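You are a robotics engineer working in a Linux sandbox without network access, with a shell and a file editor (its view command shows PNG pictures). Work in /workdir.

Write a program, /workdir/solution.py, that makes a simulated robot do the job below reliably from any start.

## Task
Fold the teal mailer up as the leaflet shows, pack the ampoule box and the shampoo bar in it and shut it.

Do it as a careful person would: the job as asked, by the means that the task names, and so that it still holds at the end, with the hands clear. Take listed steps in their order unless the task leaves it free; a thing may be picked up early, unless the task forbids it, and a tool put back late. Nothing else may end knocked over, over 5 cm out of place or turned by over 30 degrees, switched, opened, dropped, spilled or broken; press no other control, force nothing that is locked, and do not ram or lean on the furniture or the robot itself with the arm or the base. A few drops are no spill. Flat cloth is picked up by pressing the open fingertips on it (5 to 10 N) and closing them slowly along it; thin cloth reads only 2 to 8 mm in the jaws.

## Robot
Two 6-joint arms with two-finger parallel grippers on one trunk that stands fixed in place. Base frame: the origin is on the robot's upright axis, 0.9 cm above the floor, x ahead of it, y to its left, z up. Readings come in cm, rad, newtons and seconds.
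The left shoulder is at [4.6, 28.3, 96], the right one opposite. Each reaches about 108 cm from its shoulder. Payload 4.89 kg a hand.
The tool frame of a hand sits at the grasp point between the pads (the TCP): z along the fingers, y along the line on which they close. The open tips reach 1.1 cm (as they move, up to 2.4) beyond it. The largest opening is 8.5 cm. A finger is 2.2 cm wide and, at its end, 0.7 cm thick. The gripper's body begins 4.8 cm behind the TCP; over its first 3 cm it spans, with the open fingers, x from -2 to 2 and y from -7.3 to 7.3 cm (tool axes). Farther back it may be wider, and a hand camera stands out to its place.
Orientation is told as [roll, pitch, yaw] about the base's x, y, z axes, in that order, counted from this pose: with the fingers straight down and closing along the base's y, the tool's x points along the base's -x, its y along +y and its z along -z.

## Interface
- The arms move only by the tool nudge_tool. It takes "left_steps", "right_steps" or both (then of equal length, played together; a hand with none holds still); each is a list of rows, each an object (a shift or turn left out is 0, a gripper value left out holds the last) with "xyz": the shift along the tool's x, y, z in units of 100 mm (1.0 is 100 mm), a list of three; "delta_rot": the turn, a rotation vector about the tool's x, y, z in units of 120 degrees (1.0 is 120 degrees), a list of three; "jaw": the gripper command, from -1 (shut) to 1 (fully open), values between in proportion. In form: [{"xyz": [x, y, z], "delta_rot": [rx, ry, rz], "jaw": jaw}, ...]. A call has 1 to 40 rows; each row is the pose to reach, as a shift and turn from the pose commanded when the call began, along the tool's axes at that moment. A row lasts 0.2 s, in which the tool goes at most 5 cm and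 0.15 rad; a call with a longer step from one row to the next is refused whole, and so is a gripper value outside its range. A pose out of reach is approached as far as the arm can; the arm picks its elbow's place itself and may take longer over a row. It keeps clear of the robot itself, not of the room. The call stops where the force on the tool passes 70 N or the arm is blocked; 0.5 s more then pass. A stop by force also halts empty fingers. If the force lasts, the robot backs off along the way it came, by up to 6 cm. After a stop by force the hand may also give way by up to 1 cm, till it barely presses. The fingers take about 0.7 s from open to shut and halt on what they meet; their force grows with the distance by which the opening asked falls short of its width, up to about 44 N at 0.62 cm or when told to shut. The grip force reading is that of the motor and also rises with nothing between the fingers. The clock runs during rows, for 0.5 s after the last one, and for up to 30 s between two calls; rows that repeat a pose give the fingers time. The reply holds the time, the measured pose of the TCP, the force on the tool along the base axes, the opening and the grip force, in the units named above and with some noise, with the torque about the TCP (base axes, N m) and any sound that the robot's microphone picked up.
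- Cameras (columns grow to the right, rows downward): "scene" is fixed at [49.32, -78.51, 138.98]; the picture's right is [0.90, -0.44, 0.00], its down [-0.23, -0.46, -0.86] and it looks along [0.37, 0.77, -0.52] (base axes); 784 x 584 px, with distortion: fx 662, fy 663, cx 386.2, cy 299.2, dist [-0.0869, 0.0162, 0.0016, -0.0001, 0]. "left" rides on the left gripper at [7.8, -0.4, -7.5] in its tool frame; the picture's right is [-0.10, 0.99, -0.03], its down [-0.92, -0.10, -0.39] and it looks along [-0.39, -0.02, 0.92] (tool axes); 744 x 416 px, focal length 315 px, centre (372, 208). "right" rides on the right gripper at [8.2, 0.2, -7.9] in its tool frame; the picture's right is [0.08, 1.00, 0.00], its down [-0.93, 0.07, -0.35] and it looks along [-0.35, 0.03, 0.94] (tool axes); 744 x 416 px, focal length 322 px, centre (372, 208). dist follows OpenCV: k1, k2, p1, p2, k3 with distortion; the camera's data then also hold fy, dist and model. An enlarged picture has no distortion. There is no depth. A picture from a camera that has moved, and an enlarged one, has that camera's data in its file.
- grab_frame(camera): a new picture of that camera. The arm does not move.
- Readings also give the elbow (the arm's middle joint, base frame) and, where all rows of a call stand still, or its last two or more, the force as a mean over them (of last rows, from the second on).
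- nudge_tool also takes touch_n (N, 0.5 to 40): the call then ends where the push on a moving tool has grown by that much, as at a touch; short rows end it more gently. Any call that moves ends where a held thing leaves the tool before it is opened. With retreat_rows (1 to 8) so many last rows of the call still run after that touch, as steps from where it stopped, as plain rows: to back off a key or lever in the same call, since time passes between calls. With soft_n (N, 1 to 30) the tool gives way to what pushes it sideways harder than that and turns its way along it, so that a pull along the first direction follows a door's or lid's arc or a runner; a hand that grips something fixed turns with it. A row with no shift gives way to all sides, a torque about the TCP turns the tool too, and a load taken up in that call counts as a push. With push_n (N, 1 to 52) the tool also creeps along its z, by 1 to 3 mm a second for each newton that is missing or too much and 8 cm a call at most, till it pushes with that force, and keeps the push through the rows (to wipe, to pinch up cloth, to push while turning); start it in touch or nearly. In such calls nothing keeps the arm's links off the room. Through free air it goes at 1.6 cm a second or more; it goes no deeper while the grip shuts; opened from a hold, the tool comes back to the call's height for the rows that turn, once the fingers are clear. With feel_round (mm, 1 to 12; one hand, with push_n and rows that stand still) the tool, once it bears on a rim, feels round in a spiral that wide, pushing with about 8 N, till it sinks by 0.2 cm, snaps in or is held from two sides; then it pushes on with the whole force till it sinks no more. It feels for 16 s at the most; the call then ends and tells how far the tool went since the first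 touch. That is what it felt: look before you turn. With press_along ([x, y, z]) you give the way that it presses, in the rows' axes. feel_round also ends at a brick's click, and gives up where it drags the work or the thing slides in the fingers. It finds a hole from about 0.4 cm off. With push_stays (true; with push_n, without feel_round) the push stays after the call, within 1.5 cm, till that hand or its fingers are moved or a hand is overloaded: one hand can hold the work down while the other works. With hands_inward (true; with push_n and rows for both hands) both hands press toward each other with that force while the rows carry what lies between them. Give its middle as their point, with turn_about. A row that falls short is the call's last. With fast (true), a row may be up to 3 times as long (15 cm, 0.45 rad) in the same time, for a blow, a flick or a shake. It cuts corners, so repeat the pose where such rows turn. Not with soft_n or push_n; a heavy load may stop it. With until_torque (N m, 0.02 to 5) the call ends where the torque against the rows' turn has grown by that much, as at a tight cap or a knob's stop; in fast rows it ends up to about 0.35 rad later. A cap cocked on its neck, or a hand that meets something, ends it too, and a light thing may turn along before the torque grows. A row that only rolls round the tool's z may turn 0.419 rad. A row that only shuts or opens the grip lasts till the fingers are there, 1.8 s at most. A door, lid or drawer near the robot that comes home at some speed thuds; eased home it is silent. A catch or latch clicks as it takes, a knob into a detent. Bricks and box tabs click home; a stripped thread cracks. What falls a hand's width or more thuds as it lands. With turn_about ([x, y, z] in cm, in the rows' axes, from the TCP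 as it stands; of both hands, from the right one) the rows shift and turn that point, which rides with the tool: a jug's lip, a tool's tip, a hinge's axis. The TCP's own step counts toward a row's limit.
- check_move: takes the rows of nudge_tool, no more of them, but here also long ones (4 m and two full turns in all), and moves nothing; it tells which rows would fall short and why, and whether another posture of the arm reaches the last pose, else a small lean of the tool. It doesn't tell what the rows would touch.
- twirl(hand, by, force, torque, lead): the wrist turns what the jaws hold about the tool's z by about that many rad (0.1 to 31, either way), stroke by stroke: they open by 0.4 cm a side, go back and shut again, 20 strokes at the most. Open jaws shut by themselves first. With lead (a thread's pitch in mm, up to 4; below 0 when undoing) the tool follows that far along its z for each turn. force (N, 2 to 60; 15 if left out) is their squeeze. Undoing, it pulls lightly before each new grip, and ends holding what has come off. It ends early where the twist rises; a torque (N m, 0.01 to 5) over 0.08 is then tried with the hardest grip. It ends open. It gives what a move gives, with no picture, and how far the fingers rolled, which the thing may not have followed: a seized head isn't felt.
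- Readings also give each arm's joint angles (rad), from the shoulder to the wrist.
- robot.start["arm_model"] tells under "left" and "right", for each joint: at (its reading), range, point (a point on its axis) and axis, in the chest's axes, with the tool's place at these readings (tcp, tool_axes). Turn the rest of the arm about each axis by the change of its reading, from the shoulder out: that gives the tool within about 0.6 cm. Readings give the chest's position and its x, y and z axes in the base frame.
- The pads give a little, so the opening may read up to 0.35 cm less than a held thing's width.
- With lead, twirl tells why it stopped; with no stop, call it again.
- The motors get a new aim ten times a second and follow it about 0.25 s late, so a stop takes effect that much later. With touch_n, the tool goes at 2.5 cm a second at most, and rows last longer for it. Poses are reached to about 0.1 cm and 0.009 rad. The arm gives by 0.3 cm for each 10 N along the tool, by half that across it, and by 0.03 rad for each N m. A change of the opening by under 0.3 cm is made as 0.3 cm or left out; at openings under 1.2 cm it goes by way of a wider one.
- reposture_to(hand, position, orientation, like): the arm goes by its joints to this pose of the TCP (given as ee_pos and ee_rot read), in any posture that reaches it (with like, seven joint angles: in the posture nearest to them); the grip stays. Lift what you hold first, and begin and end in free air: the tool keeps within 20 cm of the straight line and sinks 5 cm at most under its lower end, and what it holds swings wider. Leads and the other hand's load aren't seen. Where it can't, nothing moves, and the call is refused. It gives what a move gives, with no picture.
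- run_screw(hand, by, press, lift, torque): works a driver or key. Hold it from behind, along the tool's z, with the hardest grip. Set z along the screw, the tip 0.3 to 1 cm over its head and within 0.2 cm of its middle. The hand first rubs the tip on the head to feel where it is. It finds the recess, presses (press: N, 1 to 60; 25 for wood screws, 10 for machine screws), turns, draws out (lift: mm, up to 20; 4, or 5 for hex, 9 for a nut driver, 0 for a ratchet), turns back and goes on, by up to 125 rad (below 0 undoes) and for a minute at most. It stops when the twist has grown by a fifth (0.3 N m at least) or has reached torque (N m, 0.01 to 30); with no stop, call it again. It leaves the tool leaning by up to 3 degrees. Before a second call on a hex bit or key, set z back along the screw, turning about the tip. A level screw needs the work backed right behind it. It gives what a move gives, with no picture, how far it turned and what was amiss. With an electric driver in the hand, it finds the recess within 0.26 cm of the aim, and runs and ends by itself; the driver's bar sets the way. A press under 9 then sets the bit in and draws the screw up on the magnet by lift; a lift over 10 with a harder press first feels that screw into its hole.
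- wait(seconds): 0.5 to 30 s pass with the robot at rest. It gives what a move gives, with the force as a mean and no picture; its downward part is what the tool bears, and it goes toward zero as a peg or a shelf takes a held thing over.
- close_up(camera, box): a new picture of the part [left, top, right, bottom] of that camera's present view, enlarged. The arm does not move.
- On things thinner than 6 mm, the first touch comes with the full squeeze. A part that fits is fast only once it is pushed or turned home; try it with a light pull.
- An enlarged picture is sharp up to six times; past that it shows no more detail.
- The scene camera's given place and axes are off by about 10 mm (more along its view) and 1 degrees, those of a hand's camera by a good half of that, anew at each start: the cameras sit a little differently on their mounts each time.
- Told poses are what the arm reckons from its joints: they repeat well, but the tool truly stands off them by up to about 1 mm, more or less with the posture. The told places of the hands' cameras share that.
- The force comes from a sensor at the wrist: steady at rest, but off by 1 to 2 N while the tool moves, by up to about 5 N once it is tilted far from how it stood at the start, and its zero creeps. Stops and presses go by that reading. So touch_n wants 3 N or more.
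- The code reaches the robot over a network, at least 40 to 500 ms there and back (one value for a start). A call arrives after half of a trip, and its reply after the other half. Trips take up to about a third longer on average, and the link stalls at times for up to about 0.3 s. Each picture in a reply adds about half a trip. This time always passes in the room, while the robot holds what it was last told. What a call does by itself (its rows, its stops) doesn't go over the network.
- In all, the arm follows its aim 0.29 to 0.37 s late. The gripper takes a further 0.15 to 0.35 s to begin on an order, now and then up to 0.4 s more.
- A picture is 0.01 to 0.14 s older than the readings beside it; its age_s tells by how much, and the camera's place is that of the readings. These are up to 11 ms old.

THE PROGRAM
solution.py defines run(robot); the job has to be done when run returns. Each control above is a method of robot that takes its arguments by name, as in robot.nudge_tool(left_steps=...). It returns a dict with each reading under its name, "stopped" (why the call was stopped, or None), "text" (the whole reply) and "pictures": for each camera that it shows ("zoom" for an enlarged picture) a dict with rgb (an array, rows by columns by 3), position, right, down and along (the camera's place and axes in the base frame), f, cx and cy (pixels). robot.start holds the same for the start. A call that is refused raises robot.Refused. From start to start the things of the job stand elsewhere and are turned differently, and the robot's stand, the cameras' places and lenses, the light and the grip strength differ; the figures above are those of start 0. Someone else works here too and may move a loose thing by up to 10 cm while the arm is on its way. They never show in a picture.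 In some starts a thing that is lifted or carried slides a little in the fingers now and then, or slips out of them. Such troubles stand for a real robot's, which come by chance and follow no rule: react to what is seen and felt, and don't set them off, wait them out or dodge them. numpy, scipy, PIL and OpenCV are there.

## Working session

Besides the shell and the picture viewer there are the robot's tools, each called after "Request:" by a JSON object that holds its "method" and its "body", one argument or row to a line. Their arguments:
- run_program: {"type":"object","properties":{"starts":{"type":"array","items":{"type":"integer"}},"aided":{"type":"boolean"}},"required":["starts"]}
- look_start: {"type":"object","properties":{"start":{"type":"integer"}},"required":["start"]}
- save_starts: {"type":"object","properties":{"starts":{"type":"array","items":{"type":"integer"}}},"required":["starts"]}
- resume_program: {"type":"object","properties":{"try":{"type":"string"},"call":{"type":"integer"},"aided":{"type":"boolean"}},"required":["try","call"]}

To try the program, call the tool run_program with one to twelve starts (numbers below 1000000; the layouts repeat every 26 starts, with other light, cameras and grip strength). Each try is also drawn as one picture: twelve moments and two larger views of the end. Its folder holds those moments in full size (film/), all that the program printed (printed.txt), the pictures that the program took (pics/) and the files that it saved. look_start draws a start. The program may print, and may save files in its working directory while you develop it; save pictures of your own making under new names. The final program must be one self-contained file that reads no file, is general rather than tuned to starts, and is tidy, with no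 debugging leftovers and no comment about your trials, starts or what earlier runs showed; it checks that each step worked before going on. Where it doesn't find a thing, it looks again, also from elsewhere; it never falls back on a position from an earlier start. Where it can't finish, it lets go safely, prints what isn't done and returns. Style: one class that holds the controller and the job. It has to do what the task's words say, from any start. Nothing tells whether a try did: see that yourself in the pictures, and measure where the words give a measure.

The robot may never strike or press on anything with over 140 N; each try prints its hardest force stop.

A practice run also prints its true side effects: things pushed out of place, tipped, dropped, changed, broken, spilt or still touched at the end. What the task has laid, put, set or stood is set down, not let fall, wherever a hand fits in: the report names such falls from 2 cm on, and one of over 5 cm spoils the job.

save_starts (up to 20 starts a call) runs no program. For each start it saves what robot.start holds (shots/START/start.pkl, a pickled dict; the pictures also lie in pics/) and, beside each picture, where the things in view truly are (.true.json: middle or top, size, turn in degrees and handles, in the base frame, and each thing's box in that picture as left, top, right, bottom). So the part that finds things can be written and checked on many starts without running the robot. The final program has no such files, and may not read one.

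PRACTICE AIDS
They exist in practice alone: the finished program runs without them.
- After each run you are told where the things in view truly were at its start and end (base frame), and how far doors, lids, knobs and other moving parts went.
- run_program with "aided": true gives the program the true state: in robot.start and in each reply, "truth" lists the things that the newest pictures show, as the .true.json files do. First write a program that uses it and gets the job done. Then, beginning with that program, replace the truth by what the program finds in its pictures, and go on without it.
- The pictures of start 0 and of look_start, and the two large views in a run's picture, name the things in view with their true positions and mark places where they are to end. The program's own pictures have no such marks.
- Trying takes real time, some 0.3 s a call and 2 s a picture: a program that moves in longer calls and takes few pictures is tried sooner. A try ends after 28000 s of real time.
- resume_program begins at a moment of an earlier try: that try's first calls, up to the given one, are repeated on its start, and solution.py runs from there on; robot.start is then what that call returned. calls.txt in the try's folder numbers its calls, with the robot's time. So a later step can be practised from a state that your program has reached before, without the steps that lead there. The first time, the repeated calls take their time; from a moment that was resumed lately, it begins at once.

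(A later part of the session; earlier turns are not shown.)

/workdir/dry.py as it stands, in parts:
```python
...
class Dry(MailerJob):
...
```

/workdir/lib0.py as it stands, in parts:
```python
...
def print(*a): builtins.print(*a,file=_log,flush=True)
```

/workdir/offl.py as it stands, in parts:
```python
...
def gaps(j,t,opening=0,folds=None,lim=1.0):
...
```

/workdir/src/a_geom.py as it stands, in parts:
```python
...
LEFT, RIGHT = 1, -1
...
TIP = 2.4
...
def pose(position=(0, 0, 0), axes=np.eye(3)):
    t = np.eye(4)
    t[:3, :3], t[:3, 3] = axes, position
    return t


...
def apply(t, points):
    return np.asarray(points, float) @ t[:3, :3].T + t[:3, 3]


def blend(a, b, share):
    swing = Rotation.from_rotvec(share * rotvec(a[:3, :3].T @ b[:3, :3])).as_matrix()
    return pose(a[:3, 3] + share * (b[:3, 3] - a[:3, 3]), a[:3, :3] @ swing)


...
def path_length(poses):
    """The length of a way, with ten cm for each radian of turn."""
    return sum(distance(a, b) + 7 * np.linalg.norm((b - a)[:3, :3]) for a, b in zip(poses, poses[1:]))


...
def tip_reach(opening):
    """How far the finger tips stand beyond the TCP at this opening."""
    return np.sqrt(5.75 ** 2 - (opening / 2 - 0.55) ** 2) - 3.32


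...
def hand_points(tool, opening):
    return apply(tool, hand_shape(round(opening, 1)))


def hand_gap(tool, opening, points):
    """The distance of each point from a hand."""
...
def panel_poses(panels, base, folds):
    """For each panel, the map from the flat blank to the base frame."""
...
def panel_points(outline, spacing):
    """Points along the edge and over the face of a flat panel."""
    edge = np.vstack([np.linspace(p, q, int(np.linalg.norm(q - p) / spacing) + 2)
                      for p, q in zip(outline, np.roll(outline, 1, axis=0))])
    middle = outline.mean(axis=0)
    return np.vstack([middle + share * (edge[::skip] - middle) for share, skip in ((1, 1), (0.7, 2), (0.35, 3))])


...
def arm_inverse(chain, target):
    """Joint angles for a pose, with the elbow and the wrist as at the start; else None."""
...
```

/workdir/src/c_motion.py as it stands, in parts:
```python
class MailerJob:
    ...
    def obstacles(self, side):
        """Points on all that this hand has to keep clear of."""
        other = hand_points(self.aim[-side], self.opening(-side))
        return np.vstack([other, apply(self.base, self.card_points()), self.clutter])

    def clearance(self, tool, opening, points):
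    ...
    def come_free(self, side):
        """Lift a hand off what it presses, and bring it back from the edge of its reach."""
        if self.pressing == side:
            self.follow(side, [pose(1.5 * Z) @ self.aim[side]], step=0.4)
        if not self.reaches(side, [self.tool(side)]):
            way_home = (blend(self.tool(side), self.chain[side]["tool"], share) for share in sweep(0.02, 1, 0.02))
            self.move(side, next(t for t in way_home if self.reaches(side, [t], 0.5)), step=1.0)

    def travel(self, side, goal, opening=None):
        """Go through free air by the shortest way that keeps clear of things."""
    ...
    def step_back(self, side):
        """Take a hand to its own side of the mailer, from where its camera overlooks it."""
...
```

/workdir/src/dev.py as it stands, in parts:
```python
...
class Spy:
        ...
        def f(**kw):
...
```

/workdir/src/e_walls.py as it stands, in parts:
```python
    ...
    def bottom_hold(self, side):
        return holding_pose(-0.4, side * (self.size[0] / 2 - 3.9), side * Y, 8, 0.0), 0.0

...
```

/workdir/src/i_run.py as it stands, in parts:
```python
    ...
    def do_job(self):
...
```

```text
truly, at the start (base frame, cm): teal mailer middle [78.2, 18.3, 77.6], turned -91.0 degrees; ampoule box middle [87.9, -25.1, 79.2], turned -103.0 degrees; teal mailer inside top [78.6, 18.3, 77.7], turned -91.0 degrees; shampoo bar middle [80.7, -14.3, 79.2], turned 146.0 degrees; teal mailer front wall middle [69.1, 18.4, 77.6], turned to 0.0 degrees (shut 90.0, open 0.0); kit board middle [81.7, -20.6, 77.8], turned -87.0 degrees; teal mailer left front ear middle [69.4, 29.0, 77.6], turned to -0.0 degrees (shut 90.0, open 0.0); teal mailer right front ear middle [69.1, 7.8, 77.6], turned to -0.0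 degrees (shut 90.0, open 0.0); teal mailer left outer wall middle [78.4, 30.5, 77.6], turned to -0.0 degrees (shut 90.0, open 0.0); teal mailer right inner wall middle [78.0, -1.9, 77.6], turned to 0.0 degrees (shut 90.0, open 0.0); teal mailer left wall top middle [78.5, 34.5, 77.6], turned to 0.0 degrees (shut 90.0, open 0.0); teal mailer right outer wall middle [78.1, 6.0, 77.6], turned to -0.0 degrees (shut 90.0, open 0.0); teal mailer right wall top middle [78.0, 2.0, 77.6], turned to 0.0 degrees (shut 90.0, open 0.0); teal mailer left inner wall middle [78.5, 38.5, 77.6], turned to 0.0 degrees (shut 90.0, open 0.0); rubber stamp middle [96.1, -33.3, 81.3], turned -120.0 degrees; teal mailer back wall middle [87.4, 18.1, 77.6], turned to -0.0 degrees (shut 90.0, open 0.0)
truly, at the end (base frame, cm): teal mailer middle [72.5, 14.9, 77.6], turned -95.0 degrees; ampoule box middle [72.6, 14.8, 78.8], turned 86.0 degrees; teal mailer inside top [72.9, 14.9, 77.7], turned -95.0 degrees; shampoo bar middle [72.6, 14.9, 80.9], turned 86.0 degrees; teal mailer left wall top middle [73.2, 23.1, 84.9], turned to 93.4 degrees (shut 90.0, open 0.0); teal mailer right wall top middle [71.9, 6.7, 84.9], turned to 92.9 degrees (shut 90.0, open 0.0); teal mailer left outer wall middle [73.2, 23.5, 81.3], turned to 89.6 degrees (shut 90.0, open 0.0); teal mailer left front ear middle [70.2, 23.4, 81.1], turned to 89.5 degrees (shut 90.0, open 0.0); teal mailer right outer wall middle [71.9, 6.4, 81.3], turned to 89.7 degrees (shut 90.0, open 0.0); teal mailer left inner wall middle [73.2, 22.7, 81.3], turned to 86.0 degrees (shut 90.0, open 0.0); teal mailer right front ear middle [68.8, 7.0, 81.1], turned to 89.8 degrees (shut 90.0, open 0.0); teal mailer left lid wing middle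 [73.3, 22.1, 82.0], turned to 93.9 degrees (shut 90.0, open 0.0); teal mailer right lid wing middle [72.1, 7.6, 82.0], turned to 91.8 degrees (shut 90.0, open 0.0); teal mailer right inner wall middle [71.9, 7.1, 81.3], turned to 86.6 degrees (shut 90.0, open 0.0); teal mailer lid middle [72.6, 14.9, 84.7], turned to 91.3 degrees (shut 90.0, open 0.0); kit board middle [81.7, -20.6, 77.8], turned -87.0 degrees
truly, parts that move: teal mailer front wall turns from 90 (shut) to 0 (open) degrees: 0 at the start, 0 to 146.4 on the way, 89.3 at the end; teal mailer left front ear turns from 90 (shut) to 0 (open) degrees: -0 at the start, -27.2 to 157 on the way, 89.5 at the end; teal mailer right front ear turns from 90 (shut) to 0 (open) degrees: -0 at the start, -27.2 to 155.2 on the way, 89.8 at the end; teal mailer left outer wall turns from 90 (shut) to 0 (open) degrees: -0 at the start, -0.1 to 90.4 on the way, 89.6 at the end; teal mailer right inner wall turns from 90 (shut) to 0 (open) degrees: 0 at the start, 0 to 116.5 on the way, 86.6 at the end; teal mailer left wall top turns from 90 (shut) to 0 (open) degrees: 0 at the start, 0 to 98.9 on the way, 93.4 at the end; teal mailer right outer wall turns from 90 (shut) to 0 (open) degrees: -0 at the start, -0.1 to 90.5 on the way, 89.7 at the end; teal mailer right wall top turns from 90 (shut) to 0 (open) degrees: 0 at the start, 0 to 97.6 on the way, 92.9 at the end
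The mailer is folded, packed and shut.

start 62: the program ran to its end; ended at 1287 s after 628 calls; force stops 0; side effects: none; picture: runs/063_start62/film.png
truly, at the start (base frame, cm): teal mailer middle [77.3, 39.5, 77.5], turned -74.0 degrees; ampoule box middle [96.1, 12.4, 79.1], turned -130.0 degrees; teal mailer inside top [77.7, 39.6, 77.6], turned -74.0 degrees; shampoo bar middle [86.0, 0.4, 79.2], turned 9.0 degrees; teal mailer left front ear middle [65.8, 49.1, 77.5], turned to -0.0 degrees (shut 90.0, open 0.0); teal mailer front wall middle [69.0, 37.2, 77.5], turned to 0.0 degrees (shut 90.0, open 0.0); teal mailer left outer wall middle [73.7, 52.6, 77.5], turned to -0.0 degrees (shut 90.0, open 0.0); teal mailer left wall top middle [72.7, 56.1, 77.5], turned to 0.0 degrees (shut 90.0, open 0.0); teal mailer left inner wall middle [71.8, 59.5, 77.5], turned to 0.0 degrees (shut 90.0, open 0.0); teal mailer right front ear middle [72.4, 25.4, 77.5], turned to -0.0 degrees (shut 90.0, open 0.0)
truly, at the end (base frame, cm): teal mailer middle [79.5, 31.5, 77.5], turned -92.0 degrees; ampoule box middle [79.5, 31.6, 78.6], turned 88.0 degrees; teal mailer inside top [79.9, 31.5, 77.6], turned -92.0 degrees; shampoo bar middle [79.5, 31.5, 80.7], turned -92.0 degrees; teal mailer left wall top middle [79.8, 41.4, 84.0], turned to 93.7 degrees (shut 90.0, open 0.0); teal mailer right wall top middle [79.1, 21.6, 84.0], turned to 93.3 degrees (shut 90.0, open 0.0); teal mailer left outer wall middle [79.8, 41.7, 80.8], turned to 89.6 degrees (shut 90.0, open 0.0); teal mailer right outer wall middle [79.1, 21.3, 80.8], turned to 89.6 degrees (shut 90.0, open 0.0); teal mailer left front ear middle [76.8, 41.5, 80.7], turned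 to 89.5 degrees (shut 90.0, open 0.0); teal mailer right front ear middle [76.1, 21.7, 80.7], turned to 89.5 degrees (shut 90.0, open 0.0); teal mailer left lid wing middle [79.9, 40.5, 81.4], turned to 91.5 degrees (shut 90.0, open 0.0); teal mailer left inner wall middle [79.8, 41.0, 80.8], turned to 85.7 degrees (shut 90.0, open 0.0); teal mailer right lid wing middle [79.3, 22.4, 81.4], turned to 89.1 degrees (shut 90.0, open 0.0); teal mailer right inner wall middle [79.2, 22.0, 80.8], turned to 86.1 degrees (shut 90.0, open 0.0); kit board middle [89.4, 7.2, 77.7], turned -79.0 degrees; teal mailer lid middle [79.5, 31.5, 83.8], turned to 91.3 degrees (shut 90.0, open 0.0)
truly, parts that move: teal mailer left front ear turns from 90 (shut) to 0 (open) degrees: -0 at the start, -27.9 to 155.7 on the way, 89.5 at the end; teal mailer front wall turns from 90 (shut) to 0 (open) degrees: 0 at the start, 0 to 146.8 on the way, 89.2 at the end; teal mailer left outer wall turns from 90 (shut) to 0 (open) degrees: -0 at the start, -0.1 to 90.4 on the way, 89.6 at the end; teal mailer left wall top turns from 90 (shut) to 0 (open) degrees: 0 at the start, 0 to 98.4 on the way, 93.7 at the end; teal mailer left inner wall turns from 90 (shut) to 0 (open) degrees: 0 at the start, 0 to 106.6 on the way, 85.7 at the end; teal mailer right front ear turns from 90 (shut) to 0 (open) degrees: -0 at the start, -27.9 to 157.3 on the way, 89.5 at the end; teal mailer back wall turns from 90 (shut) to 0 (open) degrees: -0 at the start, -0 to 144.9 on the way, 91.1 at the end; teal mailer left back ear turns from 90 (shut) to 0 (open) degrees: 0 at the start, -18.3 to 157.2 on the way, 89.5 at the end
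The mailer is folded, packed and shut.

start 63: the program ran to its end; ended at 1098 s after 544 calls; force stops 0; side effects: none; picture: runs/063_start63/film.png
truly, at the start (base frame, cm): teal mailer middle [73.1, 8.3, 78.9], turned -75.0 degrees; ampoule box middle [88.5, -35.2, 80.2], turned -61.0 degrees; teal mailer inside top [73.4, 8.4, 79.0], turned -75.0 degrees; shampoo bar middle [77.8, -37.5, 80.7], turned -38.0 degrees; teal mailer left front ear middle [62.0, 17.5, 78.9], turned to -0.0 degrees (shut 90.0, open 0.0); teal mailer front wall middle [65.0, 6.2, 78.9], turned to -0.0 degrees (shut 90.0, open 0.0); kit board middle [79.4, -29.2, 79.1], turned -57.0 degrees; teal mailer left outer wall middle [69.7, 20.9, 78.9], turned to -0.0 degrees (shut 90.0, open 0.0); teal mailer left wall top middle [68.8, 24.3, 78.9], turned to 0.0 degrees (shut 90.0, open 0.0); teal mailer left inner wall middle [67.9, 27.6, 78.9], turned to 0.0 degrees (shut 90.0, open 0.0); rubber stamp middle [91.6, -48.0, 82.6], turned -93.0 degrees; teal mailer right front ear middle [68.1, -5.1, 78.9], turned to -0.0 degrees (shut 90.0, open 0.0); teal mailer left back ear middle [78.0, 21.8, 78.9], turned to 0.0 degrees (shut 90.0, open 0.0); teal mailer back wall middle [81.2, 10.5, 78.9], turned to -0.0 degrees (shut 90.0, open 0.0); teal mailer right inner wall middle [78.2, -11.0, 78.9], turned to 0.0 degrees (shut 90.0, open 0.0); teal mailer right outer wall middle [76.4, -4.2, 78.9], turned to -0.0 degrees (shut 90.0, open 0.0)
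truly, at the end (base frame, cm): teal mailer middle [71.2, 13.1, 78.9], turned -85.0 degrees; ampoule box middle [71.5, 13.0, 80.0], turned 94.0 degrees; teal mailer inside top [71.6, 13.1, 79.0], turned -85.0 degrees; shampoo bar middle [71.4, 13.1, 82.1], turned -85.0 degrees; teal mailer left wall top middle [70.4, 22.5, 85.3], turned to 90.6 degrees (shut 90.0, open 0.0); teal mailer right wall top middle [72.0, 3.7, 85.3], turned to 93.6 degrees (shut 90.0, open 0.0); teal mailer left outer wall middle [70.4, 22.8, 82.1], turned to 89.6 degrees (shut 90.0, open 0.0); teal mailer left front ear middle [67.5, 22.3, 82.0], turned to 89.5 degrees (shut 90.0, open 0.0); teal mailer left lid wing middle [70.7, 21.7, 82.7], turned to 91.3 degrees (shut 90.0, open 0.0); teal mailer left inner wall middle [70.5, 22.1, 82.1], turned to 88.7 degrees (shut 90.0, open 0.0); teal mailer right outer wall middle [72.0, 3.3, 82.1], turned to 89.6 degrees (shut 90.0, open 0.0); teal mailer right lid wing middle [72.1, 4.5, 82.7], turned to 89.1 degrees (shut 90.0, open 0.0); teal mailer right inner wall middle [71.9, 4.1, 82.1], turned to 85.7 degrees (shut 90.0, open 0.0); teal mailer lid middle [71.2, 13.1, 85.1], turned to 91.3 degrees (shut 90.0, open 0.0); kit board middle [79.4, -29.2, 79.1], turned -57.0 degrees; teal mailer tuck flap middle [66.3, 12.7, 82.0], turned to 88.3 degrees (shut 90.0, open 0.0)
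truly, parts that move: teal mailer left front ear turns from 90 (shut) to 0 (open) degrees: -0 at the start, -22.3 to 157.5 on the way, 89.5 at the end; teal mailer front wall turns from 90 (shut) to 0 (open) degrees: -0 at the start, -0 to 144.4 on the way, 89.3 at the end; teal mailer left outer wall turns from 90 (shut) to 0 (open) degrees: -0 at the start, -0.1 to 90.4 on the way, 89.6 at the end; teal mailer left wall top turns from 90 (shut) to 0 (open) degrees: 0 at the start, 0 to 91.9 on the way, 90.6 at the end; teal mailer left inner wall turns from 90 (shut) to 0 (open) degrees: 0 at the start, 0 to 133.6 on the way, 88.7 at the end; teal mailer right front ear turns from 90 (shut) to 0 (open) degrees: -0 at the start, -22.3 to 152.8 on the way, 89.5 at the end; teal mailer left back ear turns from 90 (shut) to 0 (open) degrees: 0 at the start, -18.3 to 156.2 on the way, 89.5 at the end; teal mailer back wall turns from 90 (shut) to 0 (open) degrees: -0 at the start, -0 to 144.7 on the way, 91.1 at the end
The mailer is folded, packed and shut.

start 64: the program ran to its end; ended at 1256 s after 630 calls; force stops 0; side effects: none; picture: runs/063_start64/film.png
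truly, at the start (base frame, cm): teal mailer middle [65.0, 41.5, 77.8], turned -38.0 degrees; ampoule box middle [89.8, -1.4, 79.4], turned 17.0 degrees; teal mailer inside top [65.2, 41.8, 77.9], turned -38.0 degrees; shampoo bar middle [76.3, 0.9, 79.5], turned -85.0 degrees; teal mailer left front ear middle [50.1, 41.6, 77.8], turned to -0.0 degrees (shut 90.0, open 0.0); teal mailer left outer wall middle [54.4, 49.7, 77.8], turned to 0.0 degrees (shut 90.0, open 0.0); teal mailer front wall middle [59.4, 34.3, 77.8], turned to 0.0 degrees (shut 90.0, open 0.0); teal mailer left wall top middle [51.2, 52.1, 77.8], turned to -0.0 degrees (shut 90.0, open 0.0); teal mailer left inner wall middle [48.1, 54.5, 77.8], turned to -0.0 degrees (shut 90.0, open 0.0); teal mailer left back ear middle [61.1, 55.9, 77.8], turned to 0.0 degrees (shut 90.0, open 0.0); teal mailer back wall middle [70.6, 48.8, 77.8], turned to -0.0 degrees (shut 90.0, open 0.0); teal mailer right front ear middle [68.8, 27.1, 77.8], turned to -0.0 degrees (shut 90.0, open 0.0); teal mailer right outer wall middle [75.6, 33.3, 77.8], turned to 0.0 degrees (shut 90.0, open 0.0); teal mailer left lid wing middle [67.1, 62.8, 77.8], turned to 0.0 degrees (shut 90.0, open 0.0); teal mailer right back ear middle [79.8, 41.4, 77.8], turned to 0.1 degrees (shut 90.0, open 0.0); teal mailer right wall top middle [78.7, 30.9, 77.8], turned to -0.0 degrees (shut 90.0, open 0.0)
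truly, at the end (base frame, cm): teal mailer middle [64.4, 26.2, 77.8], turned -82.0 degrees; ampoule box middle [64.5, 26.4, 78.9], turned 98.0 degrees; teal mailer inside top [64.8, 26.3, 77.9], turned -82.0 degrees; shampoo bar middle [64.6, 26.2, 81.0], turned -82.0 degrees; teal mailer left wall top middle [63.0, 35.5, 85.1], turned to 93.6 degrees (shut 90.0, open 0.0); teal mailer right wall top middle [65.7, 17.0, 85.1], turned to 94.0 degrees (shut 90.0, open 0.0); teal mailer left outer wall middle [63.0, 35.9, 81.5], turned to 89.6 degrees (shut 90.0, open 0.0); teal mailer right outer wall middle [65.8, 16.6, 81.5], turned to 89.6 degrees (shut 90.0, open 0.0); teal mailer right front ear middle [62.7, 16.5, 81.3], turned to 89.5 degrees (shut 90.0, open 0.0); teal mailer left inner wall middle [63.1, 35.2, 81.5], turned to 85.8 degrees (shut 90.0, open 0.0); teal mailer right lid wing middle [65.8, 17.8, 82.1], turned to 90.7 degrees (shut 90.0, open 0.0); teal mailer left lid wing middle [63.3, 34.6, 82.2], turned to 93.7 degrees (shut 90.0, open 0.0); teal mailer right inner wall middle [65.7, 17.3, 81.5], turned to 85.4 degrees (shut 90.0, open 0.0); kit board middle [82.0, 3.9, 78.0], turned -85.0 degrees; teal mailer lid middle [64.4, 26.2, 84.9], turned to 91.3 degrees (shut 90.0, open 0.0); teal mailer front wall middle [58.9, 25.4, 81.4], turned to 89.3 degrees (shut 90.0, open 0.0)
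truly, parts that move: teal mailer left front ear turns from 90 (shut) to 0 (open) degrees: -0 at the start, -26.8 to 158.4 on the way, 89.5 at the end; teal mailer left outer wall turns from 90 (shut) to 0 (open) degrees: 0 at the start, -0.1 to 90.4 on the way, 89.6 at the end; teal mailer front wall turns from 90 (shut) to 0 (open) degrees: 0 at the start, 0 to 146.3 on the way, 89.3 at the end; teal mailer left wall top turns from 90 (shut) to 0 (open) degrees: -0 at the start, -0 to 99 on the way, 93.6 at the end; teal mailer left inner wall turns from 90 (shut) to 0 (open) degrees: -0 at the start, -0 to 110.4 on the way, 85.8 at the end; teal mailer left back ear turns from 90 (shut) to 0 (open) degrees: 0 at the start, -18.6 to 158.1 on the way, 89.5 at the end; teal mailer back wall turns from 90 (shut) to 0 (open) degrees: -0 at the start, -0.1 to 145 on the way, 91 at the end; teal mailer right front ear turns from 90 (shut) to 0 (open) degrees: -0 at the start, -26.8 to 157.3 on the way, 89.5 at the end
Trying to pack the shampoo bar: it isn't between the fingers
The mailer is folded, packed and shut.

start 65: the program ran to its end; ended at 1227 s after 605 calls; force stops 0; side effects: none; picture: runs/063_start65/film.png
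truly, at the start (base frame, cm): teal mailer middle [71.2, 17.1, 77.8], turned -79.0 degrees; ampoule box middle [90.2, -18.3, 79.5], turned 27.0 degrees; teal mailer inside top [71.6, 17.2, 77.9], turned -79.0 degrees; shampoo bar middle [73.0, -10.2, 79.5], turned 159.0 degrees; teal mailer left front ear middle [60.4, 26.2, 77.8], turned to -0.0 degrees (shut 90.0, open 0.0); teal mailer front wall middle [62.3, 15.4, 77.8], turned to 0.0 degrees (shut 90.0, open 0.0); teal mailer left outer wall middle [69.0, 28.9, 77.8], turned to -0.0 degrees (shut 90.0, open 0.0); teal mailer left wall top middle [68.3, 32.4, 77.8], turned to 0.0 degrees (shut 90.0, open 0.0); teal mailer left inner wall middle [67.7, 35.8, 77.8], turned to 0.0 degrees (shut 90.0, open 0.0); teal mailer right front ear middle [64.4, 4.7, 77.8], turned to -0.0 degrees (shut 90.0, open 0.0); teal mailer left back ear middle [78.0, 29.6, 77.8], turned to 0.0 degrees (shut 90.0, open 0.0); teal mailer right outer wall middle [73.4, 5.4, 77.8], turned to -0.0 degrees (shut 90.0, open 0.0); teal mailer back wall middle [80.2, 18.8, 77.8], turned to -0.0 degrees (shut 90.0, open 0.0); teal mailer right wall top middle [74.1, 1.9, 77.8], turned to 0.0 degrees (shut 90.0, open 0.0); teal mailer right back ear middle [82.0, 8.0, 77.8], turned to 0.0 degrees (shut 90.0, open 0.0); teal mailer right inner wall middle [74.7, -1.5, 77.8], turned to 0.0 degrees (shut 90.0, open 0.0)
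truly, at the end (base frame, cm): teal mailer middle [68.7, 19.6, 77.8], turned -97.0 degrees; ampoule box middle [68.9, 19.9, 79.0], turned 82.0 degrees; teal mailer inside top [69.2, 19.6, 77.9], turned -97.0 degrees; shampoo bar middle [68.8, 19.7, 81.2], turned -97.0 degrees; teal mailer left wall top middle [69.7, 28.0, 84.2], turned to 93.7 degrees (shut 90.0, open 0.0); teal mailer right wall top middle [67.7, 11.3, 84.2], turned to 91.3 degrees (shut 90.0, open 0.0); teal mailer left outer wall middle [69.8, 28.3, 81.0], turned to 89.6 degrees (shut 90.0, open 0.0); teal mailer left front ear middle [66.4, 28.4, 80.9], turned to 89.5 degrees (shut 90.0, open 0.0); teal mailer right outer wall middle [67.6, 10.9, 81.0], turned to 89.6 degrees (shut 90.0, open 0.0); teal mailer left lid wing middle [69.8, 27.2, 81.6], turned to 89.1 degrees (shut 90.0, open 0.0); teal mailer left inner wall middle [69.7, 27.6, 81.0], turned to 85.6 degrees (shut 90.0, open 0.0); teal mailer right lid wing middle [67.9, 12.0, 81.6], turned to 89.1 degrees (shut 90.0, open 0.0); teal mailer right inner wall middle [67.7, 11.6, 81.0], turned to 88.1 degrees (shut 90.0, open 0.0); teal mailer lid middle [68.7, 19.6, 84.0], turned to 91.1 degrees (shut 90.0, open 0.0); teal mailer front wall middle [62.8, 20.3, 81.0], turned to 89.3 degrees (shut 90.0, open 0.0); teal mailer back wall middle [74.5, 18.9, 81.0], turned to 91.1 degrees (shut 90.0, open 0.0)
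truly, parts that move: teal mailer left front ear turns from 90 (shut) to 0 (open) degrees: -0 at the start, -25.9 to 155.2 on the way, 89.5 at the end; teal mailer front wall turns from 90 (shut) to 0 (open) degrees: 0 at the start, 0 to 145.8 on the way, 89.3 at the end; teal mailer left outer wall turns from 90 (shut) to 0 (open) degrees: -0 at the start, -0.1 to 90.4 on the way, 89.6 at the end; teal mailer left wall top turns from 90 (shut) to 0 (open) degrees: 0 at the start, 0 to 98.9 on the way, 93.7 at the end; teal mailer left inner wall turns from 90 (shut) to 0 (open) degrees: 0 at the start, 0 to 109.3 on the way, 85.6 at the end; teal mailer right front ear turns from 90 (shut) to 0 (open) degrees: -0 at the start, -25.9 to 157.6 on the way, 89.5 at the end; teal mailer left back ear turns from 90 (shut) to 0 (open) degrees: 0 at the start, -19.2 to 156.9 on the way, 89.5 at the end; teal mailer right outer wall turns from 90 (shut) to 0 (open) degrees: -0 at the start, -0.1 to 90.5 on the way, 89.6 at the end
The mailer is folded, packed and shut.

start 66: the program ran to its end; ended at 1306 s after 609 calls; force stops 1, the hardest at 79 N; side effects: none; picture: runs/063_start66/film.png
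truly, at the start (base frame, cm): teal mailer middle [70.7, 11.9, 77.5], turned -75.0 degrees; ampoule box middle [85.0, -14.3, 79.1], turned -134.0 degrees; teal mailer inside top [71.1, 12.0, 77.7], turned -75.0 degrees; shampoo bar middle [66.3, -16.6, 79.2], turned -2.0 degrees; kit board middle [76.0, -21.8, 77.8], turned -78.0 degrees; teal mailer left front ear middle [59.6, 20.2, 77.5], turned to -0.0 degrees (shut 90.0, open 0.0); teal mailer right inner wall middle [75.9, -7.2, 77.5], turned to 0.0 degrees (shut 90.0, open 0.0); teal mailer front wall middle [62.3, 9.7, 77.5], turned to 0.0 degrees (shut 90.0, open 0.0); teal mailer right front ear middle [65.2, -0.8, 77.5], turned to -0.0 degrees (shut 90.0, open 0.0); teal mailer right wall top middle [75.0, -3.6, 77.5], turned to 0.0 degrees (shut 90.0, open 0.0); teal mailer left outer wall middle [67.5, 23.8, 77.5], turned to -0.0 degrees (shut 90.0, open 0.0); teal mailer left wall top middle [66.5, 27.5, 77.5], turned to 0.0 degrees (shut 90.0, open 0.0); teal mailer left inner wall middle [65.5, 31.1, 77.5], turned to 0.0 degrees (shut 90.0, open 0.0); teal mailer right outer wall middle [74.0, 0.0, 77.5], turned to -0.0 degrees (shut 90.0, open 0.0); rubber stamp middle [86.9, -35.5, 81.3], turned -150.0 degrees; teal mailer left back ear middle [76.2, 24.7, 77.5], turned to 0.0 degrees (shut 90.0, open 0.0)
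truly, at the end (base frame, cm): teal mailer middle [66.6, 22.3, 77.5], turned -86.0 degrees; ampoule box middle [66.5, 22.5, 78.7], turned -86.0 degrees; teal mailer inside top [67.0, 22.3, 77.7], turned -86.0 degrees; shampoo bar middle [66.8, 22.4, 80.8], turned -85.0 degrees; teal mailer left wall top middle [66.0, 30.8, 84.5], turned to 93.5 degrees (shut 90.0, open 0.0); teal mailer right wall top middle [67.3, 13.8, 84.5], turned to 92.3 degrees (shut 90.0, open 0.0); teal mailer left outer wall middle [66.0, 31.1, 81.0], turned to 89.6 degrees (shut 90.0, open 0.0); teal mailer right outer wall middle [67.3, 13.4, 81.0], turned to 89.6 degrees (shut 90.0, open 0.0); teal mailer left front ear middle [63.0, 30.5, 80.9], turned to 89.5 degrees (shut 90.0, open 0.0); teal mailer right front ear middle [64.3, 13.6, 80.9], turned to 89.7 degrees (shut 90.0, open 0.0); teal mailer left inner wall middle [66.0, 30.4, 81.0], turned to 85.9 degrees (shut 90.0, open 0.0); teal mailer left lid wing middle [66.2, 29.8, 81.7], turned to 93.3 degrees (shut 90.0, open 0.0); teal mailer right inner wall middle [67.3, 14.1, 81.0], turned to 87.1 degrees (shut 90.0, open 0.0); teal mailer right lid wing middle [67.4, 14.7, 81.7], turned to 92.7 degrees (shut 90.0, open 0.0); teal mailer lid middle [66.7, 22.3, 84.3], turned to 91.3 degrees (shut 90.0, open 0.0); teal mailer front wall middle [61.3, 21.9, 81.0], turned to 89.3 degrees (shut 90.0, open 0.0)
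truly, parts that move: teal mailer left front ear turns from 90 (shut) to 0 (open) degrees: -0 at the start, -23.3 to 154.4 on the way, 89.5 at the end; teal mailer right inner wall turns from 90 (shut) to 0 (open) degrees: 0 at the start, 0 to 138.6 on the way, 87.1 at the end; teal mailer front wall turns from 90 (shut) to 0 (open) degrees: 0 at the start, 0 to 144.9 on the way, 89.3 at the end; teal mailer right front ear turns from 90 (shut) to 0 (open) degrees: -0 at the start, -23.3 to 157.9 on the way, 89.7 at the end; teal mailer right wall top turns from 90 (shut) to 0 (open) degrees: 0 at the start, -1.6 to 94 on the way, 92.3 at the end; teal mailer left outer wall turns from 90 (shut) to 0 (open) degrees: -0 at the start, -0.1 to 90.4 on the way, 89.6 at the end; teal mailer left wall top turns from 90 (shut) to 0 (open) degrees: 0 at the start, 0 to 94.8 on the way, 93.5 at the end; teal mailer left inner wall turns from 90 (shut) to 0 (open) degrees: 0 at the start, 0 to 132 on the way, 85.9 at the end
Trying to fold and lock the left side wall: the right hand was stopped on its way
Trying to pack the shampoo bar: the right hand was stopped on its way
The mailer is folded, packed and shut.

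start 67: the program ran to its end; ended at 987 s after 524 calls; force stops 0; side effects: none; picture: runs/063_start67/film.png
truly, at the start (base frame, cm): teal mailer middle [71.3, 20.6, 77.8], turned -104.0 degrees; ampoule box middle [87.5, -22.0, 79.4], turned -57.0 degrees; teal mailer inside top [71.8, 20.5, 77.9], turned -104.0 degrees; shampoo bar middle [73.7, -12.4, 79.4], turned 168.0 degrees; teal mailer left front ear middle [65.5, 34.7, 77.8], turned to -0.0 degrees (shut 90.0, open 0.0); teal mailer front wall middle [62.4, 22.8, 77.8], turned to 0.0 degrees (shut 90.0, open 0.0); teal mailer left outer wall middle [74.6, 33.5, 77.8], turned to -0.0 degrees (shut 90.0, open 0.0); teal mailer left wall top middle [75.4, 37.0, 77.8], turned to 0.0 degrees (shut 90.0, open 0.0); teal mailer left inner wall middle [76.3, 40.4, 77.8], turned to 0.0 degrees (shut 90.0, open 0.0); teal mailer left back ear middle [83.1, 30.4, 77.8], turned to 0.0 degrees (shut 90.0, open 0.0); teal mailer back wall middle [80.3, 18.3, 77.8], turned to -0.0 degrees (shut 90.0, open 0.0); teal mailer right front ear middle [59.6, 10.8, 77.8], turned to -0.0 degrees (shut 90.0, open 0.0); teal mailer right outer wall middle [68.1, 7.6, 77.8], turned to -0.0 degrees (shut 90.0, open 0.0); teal mailer left lid wing middle [91.7, 27.2, 77.8], turned to 0.0 degrees (shut 90.0, open 0.0); teal mailer right back ear middle [77.1, 6.4, 77.8], turned to 0.0 degrees (shut 90.0, open 0.0); teal mailer right wall top middle [67.2, 4.1, 77.8], turned to 0.0 degrees (shut 90.0, open 0.0)
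truly, at the end (base frame, cm): teal mailer middle [68.8, 20.5, 77.8], turned -91.0 degrees; ampoule box middle [68.9, 20.6, 79.0], turned 89.0 degrees; teal mailer inside top [69.3, 20.5, 77.9], turned -91.0 degrees; shampoo bar middle [68.8, 20.4, 81.0], turned 90.0 degrees; teal mailer right wall top middle [68.6, 10.8, 84.2], turned to 93.5 degrees (shut 90.0, open 0.0); teal mailer left wall top middle [69.0, 30.3, 84.2], turned to 93.8 degrees (shut 90.0, open 0.0); teal mailer right outer wall middle [68.6, 10.4, 81.0], turned to 89.6 degrees (shut 90.0, open 0.0); teal mailer left outer wall middle [69.0, 30.6, 81.0], turned to 89.6 degrees (shut 90.0, open 0.0); teal mailer left front ear middle [65.6, 30.3, 80.9], turned to 89.5 degrees (shut 90.0, open 0.0); teal mailer right lid wing middle [68.8, 11.5, 81.7], turned to 89.1 degrees (shut 90.0, open 0.0); teal mailer right inner wall middle [68.6, 11.2, 81.0], turned to 85.9 degrees (shut 90.0, open 0.0); teal mailer left lid wing middle [69.1, 29.5, 81.7], turned to 89.1 degrees (shut 90.0, open 0.0); teal mailer left inner wall middle [69.0, 29.9, 81.0], turned to 85.6 degrees (shut 90.0, open 0.0); kit board middle [78.1, -17.7, 78.0], turned -83.0 degrees; teal mailer lid middle [68.8, 20.5, 84.0], turned to 91.0 degrees (shut 90.0, open 0.0); teal mailer front wall middle [62.8, 20.6, 81.0], turned to 89.2 degrees (shut 90.0, open 0.0)
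truly, parts that move: teal mailer left front ear turns from 90 (shut) to 0 (open) degrees: -0 at the start, -26.5 to 155.5 on the way, 89.5 at the end; teal mailer front wall turns from 90 (shut) to 0 (open) degrees: 0 at the start, 0 to 145.9 on the way, 89.2 at the end; teal mailer left outer wall turns from 90 (shut) to 0 (open) degrees: -0 at the start, -0.1 to 90.4 on the way, 89.6 at the end; teal mailer left wall top turns from 90 (shut) to 0 (open) degrees: 0 at the start, 0 to 98.1 on the way, 93.8 at the end; teal mailer left inner wall turns from 90 (shut) to 0 (open) degrees: 0 at the start, 0 to 106.5 on the way, 85.6 at the end; teal mailer left back ear turns from 90 (shut) to 0 (open) degrees: 0 at the start, -19.1 to 156.6 on the way, 89.5 at the end; teal mailer back wall turns from 90 (shut) to 0 (open) degrees: -0 at the start, -0.1 to 145.3 on the way, 91.1 at the end; teal mailer right front ear turns from 90 (shut) to 0 (open) degrees: -0 at the start, -26.5 to 156.2 on the way, 89.6 at the end
The mailer is folded, packed and shut.
```

```bash
cd /workdir; for d in runs/063_*; do echo "## $d"; grep -E "NOT YET|TROUBLE|NOTE" $d/log.txt | grep -v "heard: a click\|click" | cut -c1-210 | head -12; done | head -c 7000
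```

```text
## runs/063_start58
  NOTE 993.6 ['stopped in row 6 (right hand): the held thing left the tool; the commanded pose is now the measured one']
994 #147 == TROUBLE pack the ampoule box: the right hand was stopped on its way move<pick_up<fetch<pack  | e(0.24,-0.04,0.03,-0.3)
## runs/063_start59
1066 #189 == NOT YET pack the ampoule box  | e(0.15,0.06,0.07,-1.0)
## runs/063_start60
## runs/063_start61
## runs/063_start62
100 #22 == NOT YET lift an ear as a handle R[-2,-2,34]o6.3 | e(0.04,0.01,0.01,0.2)
## runs/063_start63
## runs/063_start64
1083 #206 == TROUBLE pack the shampoo bar: it isn't between the fingers pick_up<fetch<pack  | e(0.04,0.02,0.04,0.2)
## runs/063_start65
390 #79 == NOT YET turn in the right back ear L[-4,-1,34]o6.7 | e(-0.01,0.05,0.04,-0.6)
530 #103 == NOT YET fold and lock the right side wall L[-6,2,36]o0.0 | e(0.05,-0.10,0.04,-0.7)
629 #109 == NOT YET fold and lock the right side wall L[-4,-2,36]o0.0 | e(0.06,-0.01,0.04,-0.5) Lfe=91(95)
## runs/063_start66
390 #73 == NOT YET turn in the right back ear L[-2,-4,35]o6.7 | e(0.05,0.20,0.14,-0.2) Rbe=93(78)
532 #94 == NOT YET fold and lock the right side wall L[-8,1,36]o0.0 | e(0.02,0.03,0.14,-0.0)
  NOTE 663.9 ['stopped in row 21 (right hand): the force on the tool passed its limit at 79 N (the readings are from after the stop); the commanded pose is now the m']
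664 #101 == TROUBLE fold and lock the left side wall: the right hand was stopped on its way move<travel<approach<bear_on<prepare<fold_side R[0,0,6]o0.4 | e(-3.07,-0.10,0.04,-0.7) tilt1 front=91(88) back=88 Ri=8
799 #116 == NOT YET fold and lock the left side wall R[-5,-2,36]o0.0 | e(-0.07,-0.00,0.14,-0.0)
  NOTE 1136.3 ['stopped in row 10 (right hand): the held thing left the tool; the commanded pose is now the measured one']
1136 #176 == TROUBLE pack the shampoo bar: the right hand was stopped on its way move<travel<approach<lay_in<fetch<pack  | e(0.00,0.10,0.14,-0.3)
## runs/063_start67
```

```bash
cd /workdir
awk '$1+0>=590 && $1+0<=700' runs/063_start66/log.txt | cut -c1-260 | head -c 4000; echo; grep -n " 6[56][0-9]\.[0-9] s" runs/063_start66/calls.txt | head -20; head -5 runs/063_start66/log.txt | cut -c1-200
```

```text
595 #97 rolled L[-5,0,35]o0.0 | e(0.06,-0.04,0.14,-0.0) lid=1(1) flap=-0(-1) Lbe=92(94) Ro=90 Rt=11(12) Ri=137(15)
611 #97 pinched 0.92 L[-4,0,35]o0.0 R[-2,-2,4]o0.9 | e(-0.03,0.07,0.14,-0.0) Rt=60 Ri=120
619 #97 seated 0 [ 2.12 -8.56  1.45] L[-1,0,35]o0.0 R[-5,-7,46]o0.9 | e(-0.03,0.07,0.14,-0.0) Rt=75 Ri=105
629 #97 seated 1 [ 1.99 -8.47  1.07] L[-1,0,35]o0.0 R[-6,-5,44]o1.1 | e(-0.03,0.07,0.14,-0.0) front=88(86) Rt=94 Ri=87
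638 #97 seated 1 [ 1.99 -8.31  1.02] L[-1,0,33]o0.0 R[-4,-3,44]o2.0 | e(-0.03,0.07,0.14,-0.0) lid=-0
648 #100 look 0.97 0.96 0.00 L[-3,0,35]o0.0 | e(0.06,0.17,0.14,0.3) front=88(89) back=87(86) Ro=90(89) Rt=93(90)
648 #100 == rside L[-3,0,35]o0.0 | e(0.06,0.17,0.14,0.3) back=87(88)
664 #101 == TROUBLE fold and lock the left side wall: the right hand was stopped on its way move<travel<approach<bear_on<prepare<fold_side R[0,0,6]o0.4 | e(-3.07,-0.10,0.04,-0.7) tilt1 front=91(88) back=88 Ri=86(90)
672 #104 look 0.94 0.81 0.00  | e(0.01,0.10,0.14,0.4) lid=-1(-1) Rbe=90(90)
679 #107 look 0.92 0.79 0.01  | e(-0.01,0.05,0.14,-0.0)
685 #110 look 0.90 0.84 0.02 R[-8,-5,36]o0.0 | e(-0.07,0.06,0.14,-0.4) front=88 lid=-1(-3)
699 #110 edge [ 0.03 -0.04 -0.02] R[-8,-4,36]o0.0 | e(-0.07,0.06,0.14,-0.4)

283:283 651.0 s wait
284:284 652.7 s nudge_tool
285:285 655.3 s nudge_tool
286:286 658.0 s nudge_tool
287:287 663.9 s nudge_tool
288:288 664.2 s close_up
289:289 667.7 s nudge_tool
55 #11 calibrated 0.95  | e(0.07,0.13,0.14,0.1)
60 #13 == survey  | e(0.07,0.13,0.14,0.1)
[17.76 10.63  6.96] [17.6, 10.6, 0.3]
MARK survey 62.7
72 #16 look 0.97 0.85 0.00  | e(0.05,0.15,0.14,0.1)
```

```bash
cd /workdir && cat > t_st.py <<'EOF'
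from dry import *
j=Dry('063_start66','rside'); 
print(j.size,{k:round(v) for k,v in j.folds.items()})
j.op={1:0.,-1:3.0}
side=LEFT
hold,op=j.bottom_hold(-side)
j.step_back(LEFT); n=len(j.trace)
print('start',apply(np.linalg.inv(j.base)@j.aim[-1],TIP*Z).round(1))
j.travel(-1,j.base@pose(2*Z)@hold,op)
pts=j.obstacles(-1)
for i,(s,t,o) in enumerate(j.trace[n:]):
    l=np.linalg.inv(j.base)@t; print(i,apply(l,TIP*Z).round(1),l[:3,2].round(2),l[:3,0].round(2),round(j.clearance(t,0,pts),1),gaps(j,t,0,lim=2),arm_inverse(j.chain[-1],t).round(1))
print(j.msgs)
EOF
python3 t_st.py | cut -c1-220 | head -40; ls runs/063_start66/pics | grep -E "^(28[0-9])_"; grep -A1 "NOTE 663.9" runs/063_start66/log.txt | cut -c1-400
```

```text
[17.75651357 10.63105468  6.9627474 ] {('back ear', 1): 95, 'front': 88, ('front ear', 1): 91, ('front ear', -1): 90, 'back': 88, ('back ear', -1): 90, 'lid': 1, 'flap': -1, ('outer', -1): 90, ('top', -1): 90, ('inner', 
start [ -2.7 -22.1  14.7]
0 [ -2.7 -22.1  14.7] [-0.    0.37 -0.93] [ 0.01 -0.93 -0.37] 9.0 {} [ 0.3  0.5  1.5  2.1  1.2 -1.4]
1 [ -2.7 -22.1  14.7] [-0.    0.37 -0.93] [ 0.01 -0.93 -0.37] 9.0 {} [ 0.3  0.5  1.5  2.1  1.2 -1.4]
2 [ -2.7 -22.1  14.7] [-0.    0.37 -0.93] [ 0.01 -0.93 -0.37] 9.0 {} [ 0.3  0.5  1.5  2.1  1.2 -1.4]
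3 [ -2.7 -22.1  14.7] [-0.    0.37 -0.93] [ 0.01 -0.93 -0.37] 9.0 {} [ 0.3  0.5  1.5  2.1  1.2 -1.4]
4 [ -2.7 -22.1  14.7] [-0.    0.37 -0.93] [ 0.01 -0.93 -0.37] 9.0 {} [ 0.3  0.5  1.5  2.1  1.2 -1.4]
5 [ -3.4 -19.7  14. ] [-0.01  0.34 -0.94] [ 0.01 -0.94 -0.34] 9.0 {} [ 0.3  0.5  1.5  2.1  1.2 -1.3]
6 [ -4.1 -17.2  13.2] [-0.02  0.31 -0.95] [ 0.01 -0.95 -0.31] 8.2 {} [ 0.4  0.5  1.5  2.1  1.3 -1.3]
7 [ -4.8 -14.8  12.4] [-0.02  0.27 -0.96] [ 0.   -0.96 -0.27] 7.4 {} [ 0.4  0.6  1.5  2.1  1.3 -1.2]
8 [ -5.5 -12.3  11.7] [-0.02  0.24 -0.97] [ 0.   -0.97 -0.24] 5.5 {} [ 0.5  0.6  1.4  2.1  1.3 -1.2]
9 [-6.2 -9.9 10.9] [-0.02  0.2  -0.98] [ 0.   -0.98 -0.2 ] 4.1 {} [ 0.5  0.6  1.4  2.1  1.4 -1.1]
10 [-6.8 -7.4 10.1] [-0.01  0.17 -0.99] [ 0.   -0.99 -0.17] 3.1 {} [ 0.6  0.7  1.3  2.1  1.4 -1.1]
11 [-7.5 -5.   9.4] [ 0.    0.14 -0.99] [-0.   -0.99 -0.14] 2.7 {} [ 0.6  0.7  1.3  2.1  1.5 -1. ]
12 [-6.7 -5.   8.6] [ 0.    0.14 -0.99] [-0.   -0.99 -0.14] 1.7 {'front': 1.5} [ 0.6  0.7  1.3  2.1  1.5 -1. ]
13 [-5.9 -5.   7.8] [ 0.    0.14 -0.99] [-0.   -0.99 -0.14] 0.7 {'front': 0.5} [ 0.6  0.7  1.2  2.1  1.5 -1. ]
14 [-5.1 -5.   7. ] [ 0.    0.14 -0.99] [-0.   -0.99 -0.14] -0.1 {'front': -0.2, ('top', -1): 2.0, ('inner', -1): 2.0} [ 0.6  0.8  1.2  2.1  1.4 -1. ]
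15 [-4.3 -5.   6.2] [ 0.    0.14 -0.99] [-0.   -0.99 -0.14] -0.0 {'front': -0.2, ('top', -1): 1.8, ('inner', -1): 1.8} [ 0.6  0.8  1.2  2.1  1.4 -1.1]
16 [-3.5 -5.   5.4] [ 0.    0.14 -0.99] [-0.   -0.99 -0.14] 0.7 {'front': 0.5, ('top', -1): 1.7, ('inner', -1): 1.7} [ 0.6  0.8  1.2  2.1  1.4 -1.1]
17 [-2.8 -5.   4.7] [ 0.    0.14 -0.99] [-0.   -0.99 -0.14] 1.2 {'front': 1.3, 'lid': 2.0, ('front ear', -1): 1.6, ('outer', -1): 1.6, ('top', -1): 1.1, ('inner', -1): 1.1, ('wing', -1): 2.0} [ 0.6  0.8  1.2  2.1  1.4 -1
18 [-2.  -5.   3.9] [ 0.    0.14 -0.99] [-0.   -0.99 -0.14] 0.8 {'front': 1.2, 'lid': 1.2, ('front ear', -1): 1.1, ('outer', -1): 1.3, ('top', -1): 0.6, ('inner', -1): 0.6, ('wing', -1): 1.2} [ 0.6  0.9  1.2  2.1  1.4 -1
19 [-1.2 -5.   3.1] [ 0.    0.14 -0.99] [-0.   -0.99 -0.14] 0.6 {'front': 1.2, 'lid': 0.4, ('front ear', -1): 0.9, ('back ear', -1): 1.6, ('outer', -1): 1.2, ('top', -1): 0.5, ('inner', -1): 0.5, ('wing', -1): 0.4} [ 0.6
20 [-0.4 -5.   2.3] [ 0.    0.14 -0.99] [-0.   -0.99 -0.14] -0.1 {'front': 1.3, 'back': 1.9, 'lid': -0.4, ('front ear', -1): 0.9, ('back ear', -1): 1.0, ('outer', -1): 1.1, ('top', -1): 0.4, ('inner', -1): 0.4, ('wing', 
[]
  NOTE 663.9 ['stopped in row 21 (right hand): the force on the tool passed its limit at 79 N (the readings are from after the stop); the commanded pose is now the m']
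664 #101 == TROUBLE fold and lock the left side wall: the right hand was stopped on its way move<travel<approach<bear_on<prepare<fold_side R[0,0,6]o0.4 | e(-3.07,-0.10,0.04,-0.7) tilt1 front=91(88) back=88 Ri=86(90)
```

```bash
cd /workdir && cat > t_route.py <<'EOF'
"""dense check of all travel routes in dry runs: python3 t_route.py seed dir..."""
from dry import *
import collections
def dense(outline):
    lo,hi=outline.min(0),outline.max(0); g=np.mgrid[lo[0]:hi[0]:.5,lo[1]:hi[1]:.5].reshape(2,-1).T
    c=np.float32(outline[:,:2]); g=np.array([p for p in g if cv2.pointPolygonTest(c,(float(p[0]),float(p[1])),False)>0]).reshape(-1,2)
    return np.vstack([panel_points(outline,.25),np.c_[g,np.zeros(len(g))]])
def two(t,o,pts):
    l=(pts-t[:3,3])@t[:3,:3]; m=np.linalg.norm(l+10*Z,axis=1)<22
    if not m.any(): return 9,9
    g=hand_gap(t,o,pts[m]); f=l[m,2]>tip_reach(o)-3.6
    return g[f].min(initial=9),g[~f].min(initial=9)
class R(Dry):
    def look(s,side,bent=None):
        s.folds.update(bent or {})
        for k in ('lid','front','back'):
            if bent and (k in bent or k=='lid') and k in s.folds and k not in s.locked and s.folds[k]<89: s.folds[k]=(bent.get(k,0) if k=='lid' else s.folds[k])+s.rng.uniform(-1.5,2)
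    def travel(s,side,goal,opening=None):
        s.come_free(side); a=s.aim[side]; o0=s.op[side]; n=len(s.trace); t=time.process_time()
        super().travel(side,goal,opening); s.cpu+=time.process_time()-t
        tr=[(a,o0)]+[(t,o) for _,t,o in s.trace[n:]]; s.length+=path_length([t for t,_ in tr]); s.n+=1
        if not hasattr(s,'D'): s.D={k:dense(p[3]) for k,p in s.panels.items()}
        po=panel_poses(s.panels,s.base,s.folds); G={k:apply(po[k],p) for k,p in s.D.items()}
        G['other']=hand_points(s.aim[-side],s.op[-side]); G['clutter']=s.clutter
        allp=np.vstack(list(G.values())); E=lambda t,o:np.array([two(t,o,p) for p in G.values()])
        ends=np.minimum(E(*tr[0]),E(*tr[-1])); worst=np.full(ends.shape,9.)
        for (p,_),(q,o) in zip(tr,tr[1:]):
            for u in np.linspace(0,1,int(path_length([p,q])/.7)+2)[1:]:
                t=blend(p,q,u)
                if min(two(t,o,allp[::7]))<1.6: worst=np.minimum(worst,E(t,o))
        for i,k in enumerate(G):
            for c in (0,1):
                if worst[i,c]<.45 and worst[i,c]<ends[i,c]-.3 and (worst[i,c]<ends[:,c].min()-.25 or worst[i,c]<-.1 and c==0):
                    s.bad.append(f"{'<'.join([f.name for f in traceback.extract_stack()][-2:2:-1][:5])} {'LR'[side<0]} {'tip' if c==0 else 'body'} {k} {worst[i,c]:.2f}")
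for d in sys.argv[2:]:
    j=R(d); j.rng=np.random.default_rng(int(sys.argv[1])+int(d.split('start')[1])); j.bad=[]; j.cpu=j.length=j.n=0; j.do_job()
    print(d,'n',j.n,'len %.0f cpu %.0f'%(j.length,j.cpu),'neg',[m[7:] for m in j.msgs if m.startswith('travel') and float(m.split()[1])<-.5],[m[:90] for m in j.msgs if m.startswith(('EXC','UNREACH','JUMP'))],flush=True)
    for b in j.bad: print('    ',b)
EOF
export OMP_NUM_THREADS=1 OPENBLAS_NUM_THREADS=1
(python3 t_route.py 0 063_start{58,59,60,61,62} > /tmp/ra.txt 2>&1 &  python3 t_route.py 0 063_start{63,64,65,66,67} > /tmp/rb.txt 2>&1; wait); cat /tmp/ra.txt /tmp/rb.txt | cut -c1-170 | head -c 5000
```

```text
063_start58 n 62 len 1755 cpu 11 neg [] []
063_start59 n 66 len 1645 cpu 10 neg [] ['EXC neither hand can bring it to the mailer pass_on<fetch<pack']
063_start60 n 66 len 1764 cpu 10 neg [] []
     approach<bear_on<prepare<fold_side R tip front 0.01
063_start61 n 69 len 1889 cpu 12 neg [] []
063_start62 n 89 len 2546 cpu 16 neg [] []
     approach<pinch<carry<arrange<prepare L tip front 0.09
063_start63 n 63 len 1811 cpu 10 neg [] []
     approach<bear_on<prepare<fold_side R tip front 0.17
063_start64 n 71 len 1921 cpu 12 neg [] []
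063_start65 n 74 len 1960 cpu 12 neg [] []
063_start66 n 63 len 1752 cpu 11 neg [] []
     approach<bear_on<prepare<fold_side R tip front -0.07
063_start67 n 71 len 1905 cpu 11 neg [] []
```

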